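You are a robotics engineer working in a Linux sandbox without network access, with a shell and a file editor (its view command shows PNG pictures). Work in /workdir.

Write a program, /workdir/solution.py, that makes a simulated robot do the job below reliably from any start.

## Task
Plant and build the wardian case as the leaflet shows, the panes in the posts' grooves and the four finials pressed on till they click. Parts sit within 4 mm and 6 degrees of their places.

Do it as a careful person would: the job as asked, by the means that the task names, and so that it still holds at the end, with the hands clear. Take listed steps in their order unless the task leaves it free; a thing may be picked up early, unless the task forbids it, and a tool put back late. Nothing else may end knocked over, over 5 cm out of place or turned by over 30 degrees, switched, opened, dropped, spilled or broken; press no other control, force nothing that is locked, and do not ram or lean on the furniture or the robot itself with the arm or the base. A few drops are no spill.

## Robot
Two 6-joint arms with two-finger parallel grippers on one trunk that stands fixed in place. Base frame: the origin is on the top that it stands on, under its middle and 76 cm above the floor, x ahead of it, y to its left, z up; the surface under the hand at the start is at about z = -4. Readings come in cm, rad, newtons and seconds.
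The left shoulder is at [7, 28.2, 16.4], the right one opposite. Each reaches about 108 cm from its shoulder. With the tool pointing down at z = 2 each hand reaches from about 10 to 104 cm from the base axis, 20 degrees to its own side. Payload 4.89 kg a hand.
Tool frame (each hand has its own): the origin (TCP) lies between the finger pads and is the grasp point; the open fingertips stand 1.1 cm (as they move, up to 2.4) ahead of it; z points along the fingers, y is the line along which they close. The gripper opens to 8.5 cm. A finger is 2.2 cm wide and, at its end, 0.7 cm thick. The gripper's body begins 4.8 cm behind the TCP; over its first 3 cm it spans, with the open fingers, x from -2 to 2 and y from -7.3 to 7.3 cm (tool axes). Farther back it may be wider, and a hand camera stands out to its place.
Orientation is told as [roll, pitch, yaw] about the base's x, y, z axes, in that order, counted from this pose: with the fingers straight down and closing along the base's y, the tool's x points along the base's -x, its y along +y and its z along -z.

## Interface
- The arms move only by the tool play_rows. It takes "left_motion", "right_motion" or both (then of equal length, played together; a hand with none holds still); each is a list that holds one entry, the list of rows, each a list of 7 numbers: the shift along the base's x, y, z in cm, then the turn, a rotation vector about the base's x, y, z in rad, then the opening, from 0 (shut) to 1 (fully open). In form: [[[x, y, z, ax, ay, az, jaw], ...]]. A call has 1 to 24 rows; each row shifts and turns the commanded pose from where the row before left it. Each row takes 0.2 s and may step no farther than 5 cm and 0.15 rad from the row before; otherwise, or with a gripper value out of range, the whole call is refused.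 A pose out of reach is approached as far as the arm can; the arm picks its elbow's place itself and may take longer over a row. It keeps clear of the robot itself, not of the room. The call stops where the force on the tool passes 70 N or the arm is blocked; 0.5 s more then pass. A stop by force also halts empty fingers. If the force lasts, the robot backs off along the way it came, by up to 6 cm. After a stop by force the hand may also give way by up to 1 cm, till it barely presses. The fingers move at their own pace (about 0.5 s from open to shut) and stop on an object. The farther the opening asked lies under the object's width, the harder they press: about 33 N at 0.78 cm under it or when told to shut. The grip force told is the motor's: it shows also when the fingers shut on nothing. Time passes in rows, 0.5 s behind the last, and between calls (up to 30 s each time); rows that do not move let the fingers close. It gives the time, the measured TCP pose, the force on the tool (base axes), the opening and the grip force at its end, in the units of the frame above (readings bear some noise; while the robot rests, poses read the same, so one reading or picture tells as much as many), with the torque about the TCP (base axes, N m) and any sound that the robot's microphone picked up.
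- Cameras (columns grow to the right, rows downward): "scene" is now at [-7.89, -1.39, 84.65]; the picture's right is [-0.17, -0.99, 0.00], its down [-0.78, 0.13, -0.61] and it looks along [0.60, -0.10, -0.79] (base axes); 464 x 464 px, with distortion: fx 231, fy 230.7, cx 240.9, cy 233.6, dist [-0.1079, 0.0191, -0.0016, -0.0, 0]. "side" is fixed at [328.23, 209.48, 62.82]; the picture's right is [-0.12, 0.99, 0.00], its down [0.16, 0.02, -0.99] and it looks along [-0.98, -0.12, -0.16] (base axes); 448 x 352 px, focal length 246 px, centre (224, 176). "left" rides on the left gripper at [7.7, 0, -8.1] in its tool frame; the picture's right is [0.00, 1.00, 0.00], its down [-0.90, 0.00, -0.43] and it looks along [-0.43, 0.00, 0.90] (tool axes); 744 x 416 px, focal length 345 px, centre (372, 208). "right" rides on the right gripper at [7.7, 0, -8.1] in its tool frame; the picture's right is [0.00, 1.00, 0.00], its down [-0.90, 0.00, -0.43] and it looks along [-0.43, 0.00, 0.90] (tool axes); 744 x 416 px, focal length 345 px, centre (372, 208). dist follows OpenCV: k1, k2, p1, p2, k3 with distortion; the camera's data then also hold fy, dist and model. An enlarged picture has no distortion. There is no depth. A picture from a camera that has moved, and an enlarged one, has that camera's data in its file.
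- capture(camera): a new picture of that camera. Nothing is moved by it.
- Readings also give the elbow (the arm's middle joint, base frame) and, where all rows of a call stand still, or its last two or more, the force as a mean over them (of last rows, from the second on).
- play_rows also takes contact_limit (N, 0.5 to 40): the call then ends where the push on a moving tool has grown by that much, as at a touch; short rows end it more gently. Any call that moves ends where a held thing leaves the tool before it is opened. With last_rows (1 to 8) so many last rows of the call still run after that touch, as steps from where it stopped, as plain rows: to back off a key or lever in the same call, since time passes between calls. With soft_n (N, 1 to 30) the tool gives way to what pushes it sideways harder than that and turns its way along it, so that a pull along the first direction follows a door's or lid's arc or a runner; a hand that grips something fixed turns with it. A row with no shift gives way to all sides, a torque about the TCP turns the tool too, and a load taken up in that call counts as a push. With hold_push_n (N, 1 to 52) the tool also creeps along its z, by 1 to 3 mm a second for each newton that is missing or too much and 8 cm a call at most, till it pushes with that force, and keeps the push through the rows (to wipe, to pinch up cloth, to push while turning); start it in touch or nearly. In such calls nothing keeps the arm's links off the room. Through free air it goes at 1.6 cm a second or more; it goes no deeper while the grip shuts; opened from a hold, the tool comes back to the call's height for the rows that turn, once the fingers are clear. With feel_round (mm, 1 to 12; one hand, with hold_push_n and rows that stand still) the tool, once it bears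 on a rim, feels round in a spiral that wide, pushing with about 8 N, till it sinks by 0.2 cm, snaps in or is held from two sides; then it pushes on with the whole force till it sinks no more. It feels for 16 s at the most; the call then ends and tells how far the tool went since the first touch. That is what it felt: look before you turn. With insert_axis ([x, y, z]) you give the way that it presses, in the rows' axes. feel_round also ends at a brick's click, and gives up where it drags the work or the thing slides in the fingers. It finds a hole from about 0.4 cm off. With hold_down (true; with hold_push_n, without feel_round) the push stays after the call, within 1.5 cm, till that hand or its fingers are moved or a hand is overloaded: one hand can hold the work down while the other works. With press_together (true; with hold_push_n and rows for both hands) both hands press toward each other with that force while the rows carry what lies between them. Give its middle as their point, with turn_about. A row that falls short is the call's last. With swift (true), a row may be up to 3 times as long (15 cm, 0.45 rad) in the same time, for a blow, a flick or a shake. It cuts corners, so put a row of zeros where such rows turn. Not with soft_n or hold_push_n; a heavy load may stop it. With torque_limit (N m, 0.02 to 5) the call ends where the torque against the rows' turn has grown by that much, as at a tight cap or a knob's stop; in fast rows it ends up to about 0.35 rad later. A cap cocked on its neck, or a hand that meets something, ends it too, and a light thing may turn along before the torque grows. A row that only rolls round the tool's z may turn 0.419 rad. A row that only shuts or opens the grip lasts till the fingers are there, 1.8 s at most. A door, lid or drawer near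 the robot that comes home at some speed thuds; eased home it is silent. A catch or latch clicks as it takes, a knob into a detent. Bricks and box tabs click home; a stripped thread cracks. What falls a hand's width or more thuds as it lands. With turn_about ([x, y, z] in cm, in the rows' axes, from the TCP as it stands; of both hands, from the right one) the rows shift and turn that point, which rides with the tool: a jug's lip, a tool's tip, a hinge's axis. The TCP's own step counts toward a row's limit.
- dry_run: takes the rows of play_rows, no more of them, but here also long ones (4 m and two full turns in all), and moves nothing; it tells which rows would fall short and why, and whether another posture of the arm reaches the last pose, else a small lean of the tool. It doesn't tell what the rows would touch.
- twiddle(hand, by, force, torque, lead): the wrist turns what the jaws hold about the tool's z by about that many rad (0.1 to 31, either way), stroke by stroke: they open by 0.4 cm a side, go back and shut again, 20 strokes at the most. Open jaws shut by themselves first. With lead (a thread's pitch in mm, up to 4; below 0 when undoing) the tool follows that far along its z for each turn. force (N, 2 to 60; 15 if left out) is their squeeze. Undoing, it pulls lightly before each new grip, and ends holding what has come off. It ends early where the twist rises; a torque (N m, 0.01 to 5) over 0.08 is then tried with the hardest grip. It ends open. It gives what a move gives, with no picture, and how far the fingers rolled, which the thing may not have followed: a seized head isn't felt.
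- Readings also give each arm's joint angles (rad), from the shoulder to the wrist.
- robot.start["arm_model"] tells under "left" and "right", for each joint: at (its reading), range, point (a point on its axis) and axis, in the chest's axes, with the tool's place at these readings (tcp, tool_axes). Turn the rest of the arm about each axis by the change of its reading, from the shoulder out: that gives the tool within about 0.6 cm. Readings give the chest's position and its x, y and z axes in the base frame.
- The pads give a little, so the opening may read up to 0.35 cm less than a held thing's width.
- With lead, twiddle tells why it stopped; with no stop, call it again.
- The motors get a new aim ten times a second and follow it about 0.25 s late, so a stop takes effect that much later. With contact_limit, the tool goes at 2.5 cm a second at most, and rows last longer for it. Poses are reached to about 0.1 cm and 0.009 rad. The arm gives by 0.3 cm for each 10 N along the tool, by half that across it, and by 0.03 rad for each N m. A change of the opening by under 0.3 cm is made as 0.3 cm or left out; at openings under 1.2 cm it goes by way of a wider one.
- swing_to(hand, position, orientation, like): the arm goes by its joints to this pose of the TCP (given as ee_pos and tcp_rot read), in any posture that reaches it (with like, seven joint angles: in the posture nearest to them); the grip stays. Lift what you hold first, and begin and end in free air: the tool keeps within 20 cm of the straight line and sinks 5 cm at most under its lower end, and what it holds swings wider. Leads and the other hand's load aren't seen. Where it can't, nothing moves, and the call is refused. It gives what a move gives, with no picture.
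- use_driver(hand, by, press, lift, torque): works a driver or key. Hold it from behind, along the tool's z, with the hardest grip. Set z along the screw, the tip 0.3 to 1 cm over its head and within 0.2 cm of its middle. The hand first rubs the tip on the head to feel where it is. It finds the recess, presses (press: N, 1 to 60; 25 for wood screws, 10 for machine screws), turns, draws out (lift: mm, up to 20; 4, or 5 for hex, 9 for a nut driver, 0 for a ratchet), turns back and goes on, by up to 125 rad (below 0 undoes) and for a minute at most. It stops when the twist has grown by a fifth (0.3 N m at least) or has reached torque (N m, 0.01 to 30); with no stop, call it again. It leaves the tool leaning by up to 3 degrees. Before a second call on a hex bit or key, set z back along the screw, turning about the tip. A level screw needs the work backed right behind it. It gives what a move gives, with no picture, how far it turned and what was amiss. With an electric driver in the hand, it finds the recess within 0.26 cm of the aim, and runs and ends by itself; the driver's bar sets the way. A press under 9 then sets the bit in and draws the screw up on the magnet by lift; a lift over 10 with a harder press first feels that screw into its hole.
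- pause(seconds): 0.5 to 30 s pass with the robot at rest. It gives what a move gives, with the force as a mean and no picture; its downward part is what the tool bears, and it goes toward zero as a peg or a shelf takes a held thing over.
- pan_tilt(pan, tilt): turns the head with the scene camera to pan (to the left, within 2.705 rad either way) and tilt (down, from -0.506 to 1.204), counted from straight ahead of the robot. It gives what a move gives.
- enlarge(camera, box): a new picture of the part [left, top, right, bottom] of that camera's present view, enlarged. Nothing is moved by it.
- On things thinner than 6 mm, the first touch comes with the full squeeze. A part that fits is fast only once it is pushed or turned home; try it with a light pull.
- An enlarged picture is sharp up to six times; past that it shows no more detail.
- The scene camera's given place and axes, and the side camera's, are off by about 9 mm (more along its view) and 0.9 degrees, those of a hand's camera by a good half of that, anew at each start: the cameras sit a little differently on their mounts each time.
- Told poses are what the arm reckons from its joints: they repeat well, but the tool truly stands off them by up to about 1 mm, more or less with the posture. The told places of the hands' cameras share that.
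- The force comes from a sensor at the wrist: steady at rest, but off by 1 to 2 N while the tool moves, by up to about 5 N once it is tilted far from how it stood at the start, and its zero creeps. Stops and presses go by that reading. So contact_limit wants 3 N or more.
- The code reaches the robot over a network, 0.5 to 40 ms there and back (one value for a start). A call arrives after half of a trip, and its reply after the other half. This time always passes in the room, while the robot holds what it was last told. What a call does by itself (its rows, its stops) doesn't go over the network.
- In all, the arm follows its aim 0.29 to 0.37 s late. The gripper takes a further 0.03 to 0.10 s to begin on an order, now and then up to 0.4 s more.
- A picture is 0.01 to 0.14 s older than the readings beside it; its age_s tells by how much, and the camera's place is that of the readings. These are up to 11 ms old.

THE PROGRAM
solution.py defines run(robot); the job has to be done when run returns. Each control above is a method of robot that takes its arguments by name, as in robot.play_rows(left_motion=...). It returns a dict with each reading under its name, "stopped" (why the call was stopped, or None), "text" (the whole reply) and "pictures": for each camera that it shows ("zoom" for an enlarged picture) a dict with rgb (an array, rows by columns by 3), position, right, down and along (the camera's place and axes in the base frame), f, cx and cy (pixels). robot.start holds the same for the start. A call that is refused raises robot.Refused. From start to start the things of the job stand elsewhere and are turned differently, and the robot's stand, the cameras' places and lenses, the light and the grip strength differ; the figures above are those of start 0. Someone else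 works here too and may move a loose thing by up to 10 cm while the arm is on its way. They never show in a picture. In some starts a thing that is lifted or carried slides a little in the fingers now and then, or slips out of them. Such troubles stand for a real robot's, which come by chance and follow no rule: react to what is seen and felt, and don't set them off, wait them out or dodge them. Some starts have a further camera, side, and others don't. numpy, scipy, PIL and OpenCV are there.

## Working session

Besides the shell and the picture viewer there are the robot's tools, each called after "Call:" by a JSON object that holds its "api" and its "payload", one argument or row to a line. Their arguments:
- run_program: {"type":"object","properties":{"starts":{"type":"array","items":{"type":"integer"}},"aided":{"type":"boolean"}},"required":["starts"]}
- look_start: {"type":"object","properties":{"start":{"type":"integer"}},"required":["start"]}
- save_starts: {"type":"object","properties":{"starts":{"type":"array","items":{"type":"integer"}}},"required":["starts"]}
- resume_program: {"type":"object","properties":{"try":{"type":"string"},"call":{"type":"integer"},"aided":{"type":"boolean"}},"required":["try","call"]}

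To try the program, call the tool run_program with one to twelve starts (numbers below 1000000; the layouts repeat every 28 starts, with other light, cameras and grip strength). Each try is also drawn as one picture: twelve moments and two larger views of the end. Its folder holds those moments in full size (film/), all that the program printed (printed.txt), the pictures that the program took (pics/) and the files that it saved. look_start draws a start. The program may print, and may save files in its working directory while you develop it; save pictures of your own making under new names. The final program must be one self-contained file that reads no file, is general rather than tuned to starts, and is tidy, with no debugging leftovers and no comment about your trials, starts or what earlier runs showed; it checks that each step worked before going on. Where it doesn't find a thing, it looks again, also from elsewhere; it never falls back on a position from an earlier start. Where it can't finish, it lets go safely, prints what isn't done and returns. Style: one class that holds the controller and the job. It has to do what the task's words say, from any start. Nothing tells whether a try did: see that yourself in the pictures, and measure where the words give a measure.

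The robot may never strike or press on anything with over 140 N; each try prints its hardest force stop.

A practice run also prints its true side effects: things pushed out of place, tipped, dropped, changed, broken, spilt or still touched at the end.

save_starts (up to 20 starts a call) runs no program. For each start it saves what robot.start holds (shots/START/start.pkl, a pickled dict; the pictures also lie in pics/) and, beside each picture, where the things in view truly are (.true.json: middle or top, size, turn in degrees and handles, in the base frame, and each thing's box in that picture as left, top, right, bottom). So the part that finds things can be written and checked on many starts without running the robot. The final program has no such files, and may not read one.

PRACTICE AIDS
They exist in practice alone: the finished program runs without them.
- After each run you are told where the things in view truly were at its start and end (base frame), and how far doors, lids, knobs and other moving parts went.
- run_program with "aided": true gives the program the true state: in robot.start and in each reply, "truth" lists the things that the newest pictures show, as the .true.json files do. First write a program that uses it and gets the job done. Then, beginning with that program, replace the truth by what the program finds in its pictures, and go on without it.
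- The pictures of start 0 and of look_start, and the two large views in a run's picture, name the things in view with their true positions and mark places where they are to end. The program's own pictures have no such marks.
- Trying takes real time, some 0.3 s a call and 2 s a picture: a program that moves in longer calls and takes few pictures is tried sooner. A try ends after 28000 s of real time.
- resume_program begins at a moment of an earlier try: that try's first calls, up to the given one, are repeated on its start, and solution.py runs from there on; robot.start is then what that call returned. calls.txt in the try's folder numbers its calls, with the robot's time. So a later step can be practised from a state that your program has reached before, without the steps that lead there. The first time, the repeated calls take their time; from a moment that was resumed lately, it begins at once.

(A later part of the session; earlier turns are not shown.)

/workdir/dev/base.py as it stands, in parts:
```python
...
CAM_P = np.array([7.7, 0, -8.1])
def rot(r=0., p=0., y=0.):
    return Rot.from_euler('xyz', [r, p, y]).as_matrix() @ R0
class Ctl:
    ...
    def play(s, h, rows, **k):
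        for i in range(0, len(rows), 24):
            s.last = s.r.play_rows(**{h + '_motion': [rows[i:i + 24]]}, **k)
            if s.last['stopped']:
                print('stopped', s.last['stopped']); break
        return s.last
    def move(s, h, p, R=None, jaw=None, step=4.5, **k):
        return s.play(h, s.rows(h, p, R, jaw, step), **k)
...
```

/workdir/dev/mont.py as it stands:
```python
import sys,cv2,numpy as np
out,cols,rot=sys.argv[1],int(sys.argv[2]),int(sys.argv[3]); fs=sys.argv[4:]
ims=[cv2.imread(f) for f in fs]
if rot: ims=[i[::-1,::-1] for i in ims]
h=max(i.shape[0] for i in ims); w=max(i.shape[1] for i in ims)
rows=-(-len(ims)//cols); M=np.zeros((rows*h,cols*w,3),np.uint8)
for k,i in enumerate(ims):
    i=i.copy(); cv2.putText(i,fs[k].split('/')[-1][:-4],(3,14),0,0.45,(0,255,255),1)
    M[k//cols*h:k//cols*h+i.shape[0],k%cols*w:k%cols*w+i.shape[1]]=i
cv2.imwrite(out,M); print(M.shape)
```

Call:
{"api": "run_program", "payload": {
  "starts": [0,8]
}}

```text
start 0: the program ran to its end; ended at 16 s after 13 calls; force stops 0; side effects: none; picture: runs/006_start0/film.png
truly, at the start (base frame, cm): potted nerve plant middle [20.4, 3.9, -1.0], turned 92.0 degrees; potted fern middle [19.2, 11.3, -2.5], turned 94.0 degrees; potted peperomia middle [42.2, 15.9, -0.9], turned 42.0 degrees; corner post middle [97.0, 9.0, 3.1], turned 180.0 degrees; corner post middle [90.8, 9.0, 3.1], turned 180.0 degrees; corner post middle [84.6, 9.0, 3.1], turned 180.0 degrees; corner post middle [78.4, 9.0, 3.1], turned 180.0 degrees; short glass pane middle [80.3, -7.3, 1.4], turned 180.0 degrees; short glass pane middle [80.3, 0.7, 1.4], turned 180.0 degrees; top frame middle [62.5, -12.6, -1.2], turned 180.0 degrees; glazed roof middle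 [33.5, -4.1, 0.4], turned -76.0 degrees; brass finial middle [52.0, -9.7, -2.1], turned 81.0 degrees; brass finial middle [61.1, 15.0, -3.2], turned -31.0 degrees; brass finial middle [55.1, 16.6, -3.2], turned -123.0 degrees; wardian case leaflet middle [58.1, -45.3, 9.3], turned -176.0 degrees; wardian case board middle [62.5, -2.8, -2.5], turned 180.0 degrees
truly, at the end (base frame, cm): potted nerve plant middle [20.4, 3.9, -1.0], turned 92.0 degrees; potted fern middle [19.2, 11.3, -2.5], turned 94.0 degrees; short glass pane middle [80.3, -7.3, 1.4], turned 180.0 degrees; short glass pane middle [80.3, 0.7, 1.4], turned 180.0 degrees; top frame middle [62.5, -12.6, -1.2], turned 180.0 degrees; glazed roof middle [33.5, -4.1, 0.4], turned -76.0 degrees; brass finial middle [52.0, -9.7, -2.1], turned 81.0 degrees; brass finial middle [61.1, 15.0, -3.2], turned -31.0 degrees; brass finial middle [55.1, 16.6, -3.2], turned -123.0 degrees; wardian case leaflet middle [58.1, -45.3, 9.3], turned -176.0 degrees; wardian case board middle [62.5, -2.8, -2.5], turned 180.0 degrees; case plinth middle [62.5, 3.2, -1.6], turned 180.0 degrees; moss picture board middle [62.5, -19.8, -19.2], turned -180.0 degrees
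time_s: 13.6
left_ee_pos: [51.02, 17.73, 56.35]
left_tcp_rot: [0.004, -1.152, -2.005]
left_ft_force: [0.8, -0.6, 1.6]
left_moment: [0.3, -0.09, -0.18]
left_grip_width: 8.53
left_grip_force: 0.1
left_joint angles: [-0.173, 0.264, 0.0, 0.869, 0.227, 0.719, -2.609]
left_elbow: [17.01, 43.2, 57.39]
right_ee_pos: [43.89, -18.09, 19.44]
right_tcp_rot: [0.0, 0.002, -0.002]
right_ft_force: [0.0, -0.1, 0.0]
right_moment: [0.0, 0.01, -0.01]
right_grip_width: 8.53
right_grip_force: 0.0
right_joint angles: [0.258, -0.08, 0.0, 2.047, 1.965, 1.571, 0.26]
right_elbow: [2.5, -42.21, 58.79]
left joints allow a turn about the tool's z of: [0.349, -5.585]
chest position: [-0.0, -0.01, 16.4]
chest axes: [[1.0, 0.0, 0.0], [0.0, 1.0, 0.0], [0.0, 0.0, 1.0]]
head pan, tilt: [1.501, 0.702]
time_s: 15.9
left_ee_pos: [19.64, 23.72, 56.31]
left_tcp_rot: [-0.005, -1.161, -1.689]
left_ft_force: [1.2, -0.8, 1.2]
left_moment: [0.31, 0.01, -0.19]
left_grip_width: 8.53
left_grip_force: 0.2
left_joint angles: [-1.15, -0.625, 0.0, 1.531, -0.239, 1.299, -3.018]
left_elbow: [-3.51, 19.01, 50.89]
right_ee_pos: [43.89, -18.09, 19.45]
right_tcp_rot: [0.0, 0.002, -0.002]
right_ft_force: [0.3, 0.1, 0.1]
right_moment: [-0.01, 0.02, 0.01]
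right_grip_width: 8.53
right_grip_force: 0.1
right_joint angles: [0.258, -0.08, 0.0, 2.047, 1.965, 1.571, 0.26]
right_elbow: [2.5, -42.21, 58.79]
left joints allow a turn about the tool's z of: [0.0, -5.934]
chest position: [-0.0, -0.01, 16.4]
chest axes: [[1.0, 0.0, 0.0], [0.0, 1.0, 0.0], [0.0, 0.0, 1.0]]
head pan, tilt: [1.501, 0.702]

start 8: the program ran to its end; ended at 16 s after 13 calls; force stops 0; side effects: none; picture: runs/006_start8/film.png
truly, at the start (base frame, cm): potted nerve plant middle [60.9, 21.4, -1.0], turned 178.0 degrees; potted fern middle [19.7, 11.4, -2.5], turned 90.0 degrees; potted peperomia middle [53.2, 21.1, -0.9], turned -158.0 degrees; corner post middle [97.0, 14.0, 3.1], turned 180.0 degrees; corner post middle [90.8, 14.0, 3.1], turned 180.0 degrees; corner post middle [84.6, 14.0, 3.1], turned 180.0 degrees; corner post middle [78.4, 14.0, 3.1], turned 180.0 degrees; long glass pane middle [94.3, -2.3, 1.4], turned 180.0 degrees; long glass pane middle [94.3, 5.7, 1.4], turned 180.0 degrees; short glass pane middle [80.3, -2.3, 1.4], turned 180.0 degrees; short glass pane middle [80.3, 5.7, 1.4], turned 180.0 degrees; top frame middle [62.5, -7.6, -1.2], turned 180.0 degrees; glazed roof middle [34.0, 4.2, 0.4], turned 180.0 degrees; brass finial middle [35.6, 18.0, -2.1], turned 78.0 degrees; brass finial middle [72.3, -9.1, -2.1], turned 81.0 degrees; brass finial middle [44.9, -4.6, -2.1], turned -9.0 degrees
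truly, at the end (base frame, cm): potted nerve plant middle [60.9, 21.4, -1.0], turned 178.0 degrees; potted fern middle [19.7, 11.4, -2.5], turned 90.0 degrees; potted peperomia middle [53.2, 21.1, -0.9], turned -158.0 degrees; corner post middle [78.4, 14.0, 3.1], turned 180.0 degrees; short glass pane middle [80.3, -2.3, 1.4], turned 180.0 degrees; short glass pane middle [80.3, 5.7, 1.4], turned 180.0 degrees; top frame middle [62.5, -7.6, -1.2], turned 180.0 degrees; glazed roof middle [34.0, 4.2, 0.4], turned 180.0 degrees; brass finial middle [35.6, 18.0, -2.1], turned 78.0 degrees; brass finial middle [72.3, -9.1, -2.1], turned 81.0 degrees; brass finial middle [44.9, -4.6, -2.1], turned -9.0 degrees; case plinth middle [62.5, 8.2, -1.6], turned 180.0 degrees; wardian case board middle [62.5, 2.2, -2.5], turned 180.0 degrees
time_s: 13.7
left_ee_pos: [50.95, 17.73, 56.33]
left_tcp_rot: [0.008, -1.15, -2.014]
left_ft_force: [1.3, -1.2, 0.0]
left_moment: [0.07, 0.16, -0.21]
left_grip_width: 8.5
left_grip_force: 0.0
left_joint angles: [-0.171, 0.262, 0.0, 0.871, 0.229, 0.721, -2.613]
left_elbow: [16.99, 43.22, 57.51]
right_ee_pos: [38.43, -5.63, 22.14]
right_tcp_rot: [0.0, 0.0, 0.001]
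right_ft_force: [0.0, -0.4, 0.1]
right_moment: [0.05, 0.01, 0.0]
right_grip_width: 8.5
right_grip_force: 0.0
right_joint angles: [0.564, -0.007, 0.0, 1.902, 1.897, 1.571, 0.564]
right_elbow: [5.39, -41.61, 58.9]
left joints allow a turn about the tool's z of: [0.349, -5.585]
chest position: [-0.0, -0.0, 16.4]
chest axes: [[1.0, 0.0, 0.0], [0.0, 1.0, 0.0], [0.0, 0.0, 1.0]]
head pan, tilt: [1.499, 0.702]
time_s: 16.2
left_ee_pos: [19.58, 23.8, 56.29]
left_tcp_rot: [0.0, -1.163, -1.691]
left_ft_force: [1.7, -1.6, 0.8]
left_moment: [0.22, 0.16, -0.19]
left_grip_width: 8.5
left_grip_force: 0.1
left_joint angles: [-1.164, -0.628, 0.0, 1.532, -0.243, 1.309, -3.026]
left_elbow: [-3.21, 18.81, 50.8]
right_ee_pos: [38.44, -5.63, 22.14]
right_tcp_rot: [0.0, 0.0, 0.001]
right_ft_force: [0.1, 0.1, -0.1]
right_moment: [-0.02, 0.0, 0.01]
right_grip_width: 8.5
right_grip_force: 0.1
right_joint angles: [0.564, -0.007, 0.0, 1.902, 1.897, 1.571, 0.564]
right_elbow: [5.39, -41.61, 58.9]
left joints allow a turn about the tool's z of: [0.0, -5.934]
chest position: [-0.0, -0.0, 16.4]
chest axes: [[1.0, 0.0, 0.0], [0.0, 1.0, 0.0], [0.0, 0.0, 1.0]]
head pan, tilt: [1.499, 0.702]
```

```bash
cd /workdir/runs; ls 006_start0/pics/*.png; python3 ../dev/mont.py /tmp/a.png 3 0 $(ls 006_start0/pics/0*scene.png | tail -4 | head -3) $(ls 006_start8/pics/0*scene.png | tail -4 | head -3);  python3 ../dev/mont.py /tmp/b.png 2 1 $(ls 006_start0/pics/0*left.png | tail -2) $(ls 006_start8/pics/0*left.png | tail -2)
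```

```text
006_start0/pics/000_left.png
006_start0/pics/000_right.png
006_start0/pics/000_scene.png
006_start0/pics/000_side.png
006_start0/pics/002_scene.png
006_start0/pics/004_scene.png
006_start0/pics/006_scene.png
006_start0/pics/008_scene.png
006_start0/pics/012_left.png
006_start0/pics/014_left.png
(928, 1392, 3)
(832, 1488, 3)
```

View /tmp/a.png

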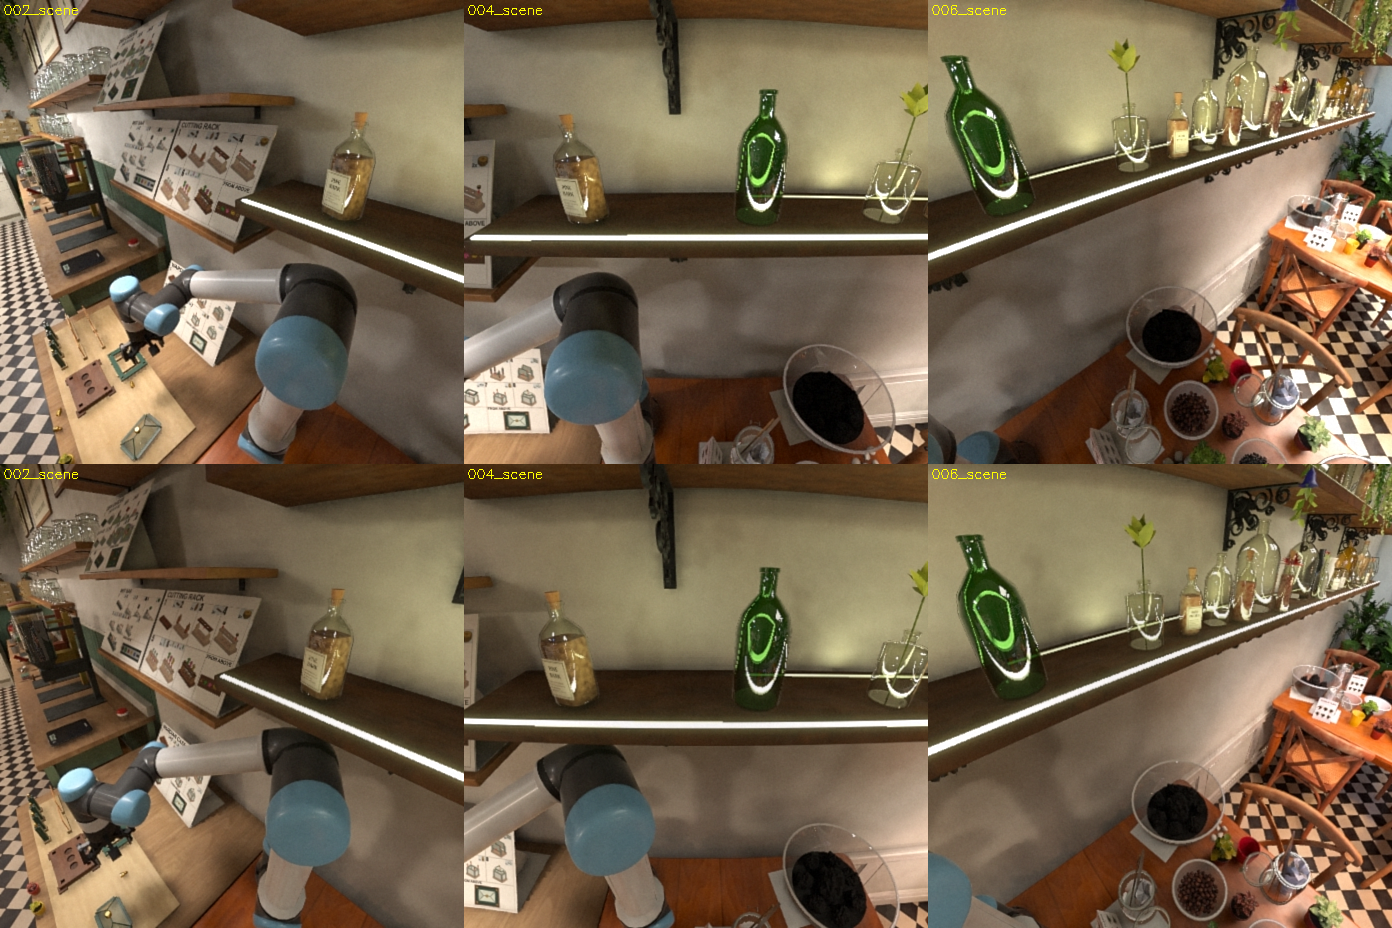

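View /tmp/b.png

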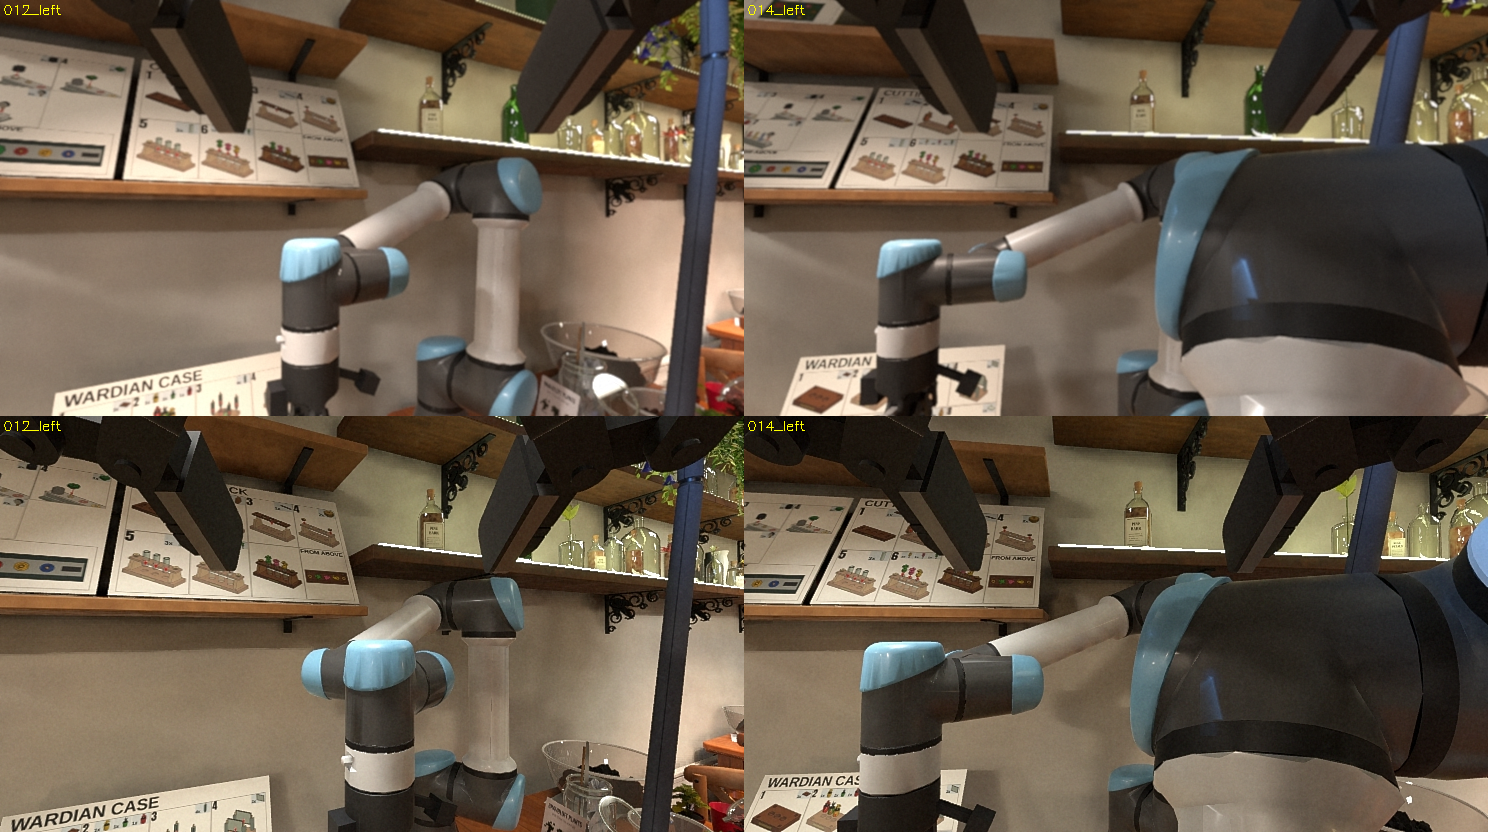

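```bash
cd /workdir; cat > dev/util.py <<'E'
import json,cv2,numpy as np
def load(p):
    d=json.load(open(p[:-4]+'.json')); d={k:(np.array(v) if isinstance(v,list) else v) for k,v in d.items()}
    d['rgb']=cv2.imread(p)[...,::-1].copy(); return d
def ray(d,u,v):
    K=np.array([[d['f'],0,d['cx']],[0,d.get('fy',d['f']),d['cy']],[0,0,1.]])
    x,y=cv2.undistortPoints(np.array([[[u,v]]],float),K,d.get('dist',np.zeros(5)))[0,0]
    r=d['right']*x+d['down']*y+d['along']; return d['position'],r/np.linalg.norm(r)
def tri(rays):
    A=sum(np.eye(3)-np.outer(r,r) for p,r in rays); b=sum((np.eye(3)-np.outer(r,r))@p for p,r in rays)
    X=np.linalg.solve(A,b); return X,[round(float(np.linalg.norm(np.cross(X-p,r))),2) for p,r in rays]
def onz(d,u,v,z):
    p,r=ray(d,u,v); return p+r*(z-p[2])/r[2]
E
cd dev; python3 - <<'E'
from util import *
np.set_printoptions(precision=2,suppress=True)
P='../runs/006_start0/pics/'
a=load(P+'002_scene.png'); b=load(P+'012_left.png'); c=load(P+'014_left.png')
print(tri([ray(a,238,199),ray(b,743-376,415-128),ray(c,743-(1061-744),415-130)]))
print(tri([ray(a,236,215),ray(b,743-376,415-141),ray(c,743-(1059-744),415-147)]))
print(tri([ray(a,236,250),ray(b,743-368,415-198),ray(c,743-(1053-744),415-202)]))
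P='../runs/006_start8/pics/'
a=load(P+'002_scene.png'); b=load(P+'012_left.png'); c=load(P+'014_left.png')
print(tri([ray(a,219,674-464),ray(b,743-378,415-(544-416)),ray(c,743-(1049-744),415-(546-416))]))
import pickle,glob
from base import rot
for s in range(0,28):
    d=pickle.load(open(f'../shots/{s}/start.pkl','rb'))
    p=d['pictures']['left']; R=rot(*d['left_tcp_rot'])
    print(s,R.T@(p['position']-d['left_ee_pos']),R.T@p['along'],p['f'],p['rgb'].shape,d['left_grip_width'],d['pictures']['scene']['rgb'].shape)
E
```

```text
(array([ 23.37, -39.73,  71.66]), [0.22, 0.07, 0.25])
(array([ 23.65, -39.22,  68.22]), [0.05, 0.52, 0.56])
(array([ 25.12, -41.  ,  56.73]), [1.02, 0.46, 0.67])
(array([ 25.07, -35.38,  70.33]), [0.48, 0.37, 0.64])
0 [ 7.76  0.02 -8.17] [-0.43  0.    0.9 ] 345.4 (416, 744, 3) 8.53 (464, 464, 3)
1 [ 7.69 -0.09 -8.17] [-0.43  0.    0.9 ] 345.4 (416, 744, 3) 8.53 (464, 464, 3)
2 [ 7.67  0.07 -8.18] [-0.43  0.    0.9 ] 345.4 (416, 744, 3) 8.53 (464, 464, 3)
3 [ 7.66  0.03 -8.17] [-0.43 -0.    0.9 ] 345.4 (416, 744, 3) 8.52 (464, 464, 3)
4 [ 7.79  0.04 -8.19] [-0.43 -0.    0.9 ] 345.4 (416, 744, 3) 8.52 (464, 464, 3)
5 [ 7.72 -0.08 -8.18] [-0.43 -0.    0.9 ] 345.4 (416, 744, 3) 8.51 (464, 464, 3)
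6 [ 7.68 -0.12 -8.17] [-0.43 -0.    0.9 ] 345.4 (416, 744, 3) 8.51 (464, 464, 3)
7 [ 7.62  0.05 -8.14] [-0.43 -0.    0.9 ] 345.4 (416, 744, 3) 8.52 (464, 464, 3)
8 [ 7.59  0.04 -8.17] [-0.43 -0.    0.9 ] 345.4 (416, 744, 3) 8.5 (464, 464, 3)
9 [ 7.71  0.14 -8.17] [-0.43  0.    0.9 ] 345.4 (416, 744, 3) 8.51 (464, 464, 3)
10 [ 7.7   0.09 -8.17] [-0.43 -0.    0.9 ] 345.4 (416, 744, 3) 8.53 (464, 464, 3)
11 [ 7.6   0.02 -8.14] [-0.43 -0.    0.9 ] 345.4 (416, 744, 3) 8.52 (464, 464, 3)
12 [ 7.74 -0.08 -8.11] [-0.43  0.    0.9 ] 345.4 (416, 744, 3) 8.53 (464, 464, 3)
13 [ 7.6  -0.01 -8.17] [-0.43  0.    0.9 ] 345.4 (416, 744, 3) 8.51 (464, 464, 3)
14 [ 7.75 -0.03 -8.16] [-0.43  0.    0.9 ] 345.4 (416, 744, 3) 8.5 (464, 464, 3)
15 [ 7.82 -0.03 -8.16] [-0.43  0.    0.9 ] 345.4 (416, 744, 3) 8.52 (464, 464, 3)
16 [ 7.82 -0.03 -8.18] [-0.43 -0.    0.9 ] 345.4 (416, 744, 3) 8.53 (464, 464, 3)
17 [ 7.78  0.03 -8.18] [-0.43 -0.    0.9 ] 345.4 (416, 744, 3) 8.53 (464, 464, 3)
18 [ 7.79  0.02 -8.16] [-0.43  0.    0.9 ] 345.4 (416, 744, 3) 8.52 (464, 464, 3)
19 [ 7.61 -0.06 -8.15] [-0.43  0.    0.9 ] 345.4 (416, 744, 3) 8.53 (464, 464, 3)
20 [ 7.77 -0.   -8.19] [-0.43 -0.    0.9 ] 345.4 (416, 744, 3) 8.53 (464, 464, 3)
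21 [ 7.62  0.05 -8.16] [-0.43  0.    0.9 ] 345.4 (416, 744, 3) 8.52 (464, 464, 3)
22 [ 7.69  0.1  -8.18] [-0.43  0.    0.9 ] 345.4 (416, 744, 3) 8.53 (464, 464, 3)
23 [ 7.78  0.05 -8.18] [-0.43 -0.    0.9 ] 345.4 (416, 744, 3) 8.51 (464, 464, 3)
24 [ 7.6   0.02 -8.17] [-0.43  0.    0.9 ] 345.4 (416, 744, 3) 8.53 (464, 464, 3)
25 [ 7.62 -0.07 -8.16] [-0.43 -0.    0.9 ] 345.4 (416, 744, 3) 8.52 (464, 464, 3)
26 [ 7.68 -0.07 -8.17] [-0.43 -0.    0.9 ] 345.4 (416, 744, 3) 8.51 (464, 464, 3)
27 [ 7.57  0.01 -8.2 ] [-0.43  0.    0.9 ] 345.4 (416, 744, 3) 8.51 (464, 464, 3)
```

```bash
cd /workdir
cd dev; cat > kin.py <<'E'
import numpy as np, pickle
from scipy.spatial.transform import Rotation as Rot
from base import rot
class Arm:
    def __init__(s, model, chest):
        use=[i for i,a in enumerate(model['axis']) if any(a)]
        s.use=use
        s.q0=np.array(model['at'])[use]; s.rng=np.array(model['range'])[use]
        s.pt=np.array(model['point'])[use]+chest; s.ax=np.array(model['axis'])[use]; s.ax/=np.linalg.norm(s.ax,axis=1)[:,None]
        s.tcp=np.array(model['tcp'])+chest; s.R=np.array(model['tool_axes']).T
    def fk(s,q):
        R=np.eye(3);t=np.zeros(3);P=[];A=[]
        Rs=Rot.from_rotvec(s.ax*(q-s.q0)[:,None]).as_matrix()
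        for p,a,r in zip(s.pt,s.ax,Rs):
            P.append(R@p+t);A.append(R@a); t=t+R@(p-r@p); R=R@r
        return R@s.tcp+t,R@s.R,np.array(P),np.array(A)
    def ik(s,p,R,q):
        q=q.copy()
        for i in range(60):
            p1,R1,P,A=s.fk(q)
            e=np.r_[p-p1,30*Rot.from_matrix(R@R1.T).as_rotvec()]
            if np.abs(e).max()<0.02: return q
            J=np.c_[np.cross(A,p1-P),30*A].T
            d=np.linalg.solve(J.T@J+0.5*np.eye(6),J.T@e); q+=d*min(1,0.3/np.abs(d).max())
        return None
if __name__=='__main__':
    np.set_printoptions(precision=2,suppress=True,linewidth=200)
    d=pickle.load(open('../shots/0/start.pkl','rb'))
    a=Arm(d['arm_model']['left'],np.array(d['chest position']))
    for p in ([84.6,9,9],[90.8,9,9],[97,9,9],[102,14,9],[80.3,-7.3,9],[85.3,-2.3,9],[91.5,.7,9],[91.5,-7.3,9],[96.5,-2.3,9],[94.3,-7.3,9]):
        for th in range(0,60,5):
            q=a.ik(np.array(p,float),rot(0,-np.radians(th),0),a.q0)
            if q is not None and q[2]>0.35:
                _,_,P,A=a.fk(q); print(p,th,q,'w1',P[3],'w2',P[4]); break
    a=Arm(d['arm_model']['right'],np.array(d['chest position']))
    for q in ([0,0.05,2.2,2.25,1.571,0],[0,0.05,2.3,2.35,1.571,0],[0,0.05,2.4,1.4,1.571,0],[0,0.05,2.4,3.4,1.571,0],[-0.1,0.05,2.2,2.25,1.571,0]):
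        p,R,P,A=a.fk(np.array(q)); print(q,p,R[:,2],'el',P[2],'w1',P[3],'w2',P[4])
    import json
    print([t for t in json.load(open('../shots/12/pics/000_scene.true.json'))['things'] if 'plinth' in t['name']])
E
python3 kin.py
```

```text
[84.6, 9, 9] 0 [0.24 0.99 0.75 1.74 1.57 0.24] w1 [77.9  23.71 33.21] w2 [74.89 11.37 33.21]
[90.8, 9, 9] 5 [0.23 1.15 0.45 1.69 1.59 0.23] w1 [81.86 23.63 32.26] w2 [78.98 11.26 32.26]
[97, 9, 9] 20 [0.23 1.2  0.46 2.   1.65 0.22] w1 [82.41 23.51 28.4 ] w2 [79.54 11.14 28.4 ]
[102, 14, 9] 30 [0.17 1.22 0.5  2.24 1.66 0.15] w1 [83.47 27.99 25.02] w2 [81.32 15.47 25.02]
[80.3, -7.3, 9] 0 [0.43 1.16 0.42 1.58 1.57 0.43] w1 [76.58  8.43 33.2 ] w2 [71.23 -3.08 33.2 ]
[85.3, -2.3, 9] 5 [0.37 1.15 0.45 1.69 1.6  0.37] w1 [78.49 13.15 32.3 ] w2 [73.9  1.3 32.3]
[91.5, 0.7, 9] 15 [0.33 1.19 0.43 1.87 1.65 0.32] w1 [80.18 15.86 29.92] w2 [76.06  3.84 29.92]
[91.5, -7.3, 9] 30 [0.44 1.21 0.51 2.21 1.79 0.39] w1 [76.77  7.97 25.33] w2 [71.36 -3.52 25.33]
[96.5, -2.3, 9] 35 [0.37 1.25 0.48 2.31 1.78 0.31] w1 [79.43 12.58 23.37] w2 [74.81  0.75 23.37]
[94.3, -7.3, 9] 35 [0.43 1.29 0.4  2.25 1.81 0.36] w1 [78.1   7.78 23.47] w2 [72.76 -3.75 23.47]
[0, 0.05, 2.2, 2.25, 1.571, 0] [ 48.62 -28.61  10.03] [-0. -0. -1.] el [  8.13 -41.31  58.85] w1 [ 38.62 -41.31  34.22] w2 [ 38.62 -28.61  34.22]
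[0, 0.05, 2.3, 2.35, 1.571, 0] [ 46.01 -28.61   7.11] [-0. -0. -1.] el [  8.13 -41.31  58.85] w1 [ 36.01 -41.31  31.3 ] w2 [ 36.01 -28.61  31.3 ]
[0, 0.05, 2.4, 1.4, 1.571, 0] [ 17.1  -28.62   7.94] [-0.87 -0.   -0.5 ] el [  8.13 -41.31  58.85] w1 [ 33.12 -41.31  28.66] w2 [ 33.12 -28.61  28.65]
[0, 0.05, 2.4, 3.4, 1.571, 0] [ 58.62 -28.61  22.71] [ 0.81 -0.   -0.58] el [  8.13 -41.31  58.85] w1 [ 33.12 -41.31  28.66] w2 [ 33.12 -28.61  28.66]
[-0.1, 0.05, 2.2, 2.25, 1.571, 0] [ 49.74 -32.93  10.03] [-0. -0. -1.] el [  8.19 -41.52  58.85] w1 [ 38.53 -44.57  34.22] w2 [ 39.8  -31.93  34.22]
[{'name': 'case plinth', 'centre': [62.5, 3.2, -1.6], 'size': [16.4, 12.4, 2.4], 'yaw': 180.0, 'tilt': 0, 'foot_top_z': [-2.8, -0.4], 'box': [216, 201, 245, 234]}]
```

```bash
cd /workdir; cat > dev/base2.py <<'E'
import pickle
class Arm:
    def __init__(s, model, chest):
        use=[i for i,a in enumerate(model['axis']) if any(a)]
        s.use=use
        s.q0=np.array(model['at'])[use]; s.rng=np.array(model['range'])[use]
        s.pt=np.array(model['point'])[use]+chest; s.ax=np.array(model['axis'])[use]; s.ax/=np.linalg.norm(s.ax,axis=1)[:,None]
        s.tcp=np.array(model['tcp'])+chest; s.R=np.array(model['tool_axes']).T
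    def fk(s,q):
        R=np.eye(3);t=np.zeros(3);P=[];A=[]
        Rs=Rot.from_rotvec(s.ax*(q-s.q0)[:,None]).as_matrix()
        for p,a,r in zip(s.pt,s.ax,Rs):
            P.append(R@p+t);A.append(R@a); t=t+R@(p-r@p); R=R@r
        return R@s.tcp+t,R@s.R,np.array(P),np.array(A)
def park(c):
    a=Arm(c.r.start['arm_model']['right'],np.array(c.r.start['chest position']))
    way=[a.q0,np.array([a.q0[0],0.09,2.1,2.19,1.571,a.q0[0]]),np.array([0,0.09,2.15,2.24,1.571,0.]),np.array([-0.03,0.09,2.3,2.2,1.571,-1.4])]
    rows=[]
    for qa,qb in zip(way,way[1:]):
        n=int(np.abs(qb-qa).max()/0.07)+1
        ps=[a.fk(qa+(qb-qa)*i/n)[:2] for i in range(n+1)]
        rows+=[[*map(float,p1-p0),*map(float,Rot.from_matrix(R1@R0_.T).as_rotvec()),1.] for (p0,R0_),(p1,R1) in zip(ps,ps[1:])]
    c.play('right',rows)
    print('parked',c.last['right_ee_pos'],c.last['right_elbow'],c.last['right_joint angles'],c.last.get('hardest press of base, trunk or arm so far'))
LOG=[]
def snap(c,tag,box=None,h='left'):
    r=c.r.capture(camera=h) if box is None else c.r.enlarge(camera=h,box=[int(round(b)) for b in box])
    p=dict(list(r['pictures'].values())[0]); p.pop('rgb')
    LOG.append(dict(tag=tag,pic=p,pos=c.last[h+'_ee_pos'],rot=c.last[h+'_tcp_rot'],w=c.last[h+'_grip_width'],truth=r.get('truth')))
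    pickle.dump(LOG,open('log.pkl','wb'))
    return r
def aim(c,target,dist,yaw=0.,tilt=0.4428,h='left'):
    R = rot(0, 0.4428 - tilt, yaw)
    a = R @ np.array([-0.4285, 0, 0.9036])
    c.move(h, np.array(target) - a * dist - R @ CAM_P, R)
def zbox(k,cu=372,cv=208):
    return [cu-372/k,cv-208/k,cu+372/k,cv+208/k]
E
cat dev/base.py dev/base2.py > solution.py; cat >> solution.py <<'E'
def run(robot):
    c = Ctl(robot); park(c)
    fr=[t for t in robot.start['truth'] if t['name']=='top frame'][0]
    P=np.array([fr['centre'][0],fr['centre'][1]+15.8,-0.4])
    c.move('left',[60,15,30],rot(0,0,-1.5))
    aim(c,P+[-4,-49,16],50,-1.5,1.1); snap(c,'leaf',zbox(3,372,205))
    c.move('left',[60,15,30],rot(0,0,-1.5))
    for x in (-28,-5,15):
        aim(c,P+[x,-3,0],34,-1.57,0.05); snap(c,'survey')
    for yaw,tilt in ((-1.57,0.4428),(-3.0,0.4428),(-1.57,0.0),(0,0.0),(0,0.4428),(0,0.85),(1.4,0.4428)):
        aim(c,P,24,yaw,tilt); snap(c,'cal',zbox(1.5))
    aim(c,P+[-10,0,0],24,0)
    aim(c,P+[-30,-3,0],34,0,0.1); snap(c,'survey')
    aim(c,P+[-5,-3,0],34,0,0.3); snap(c,'survey')
    aim(c,P+[22,-3,0],34,0,0.6); snap(c,'survey')
    print(c.last['text'])
E
```

```text
(no output)
```

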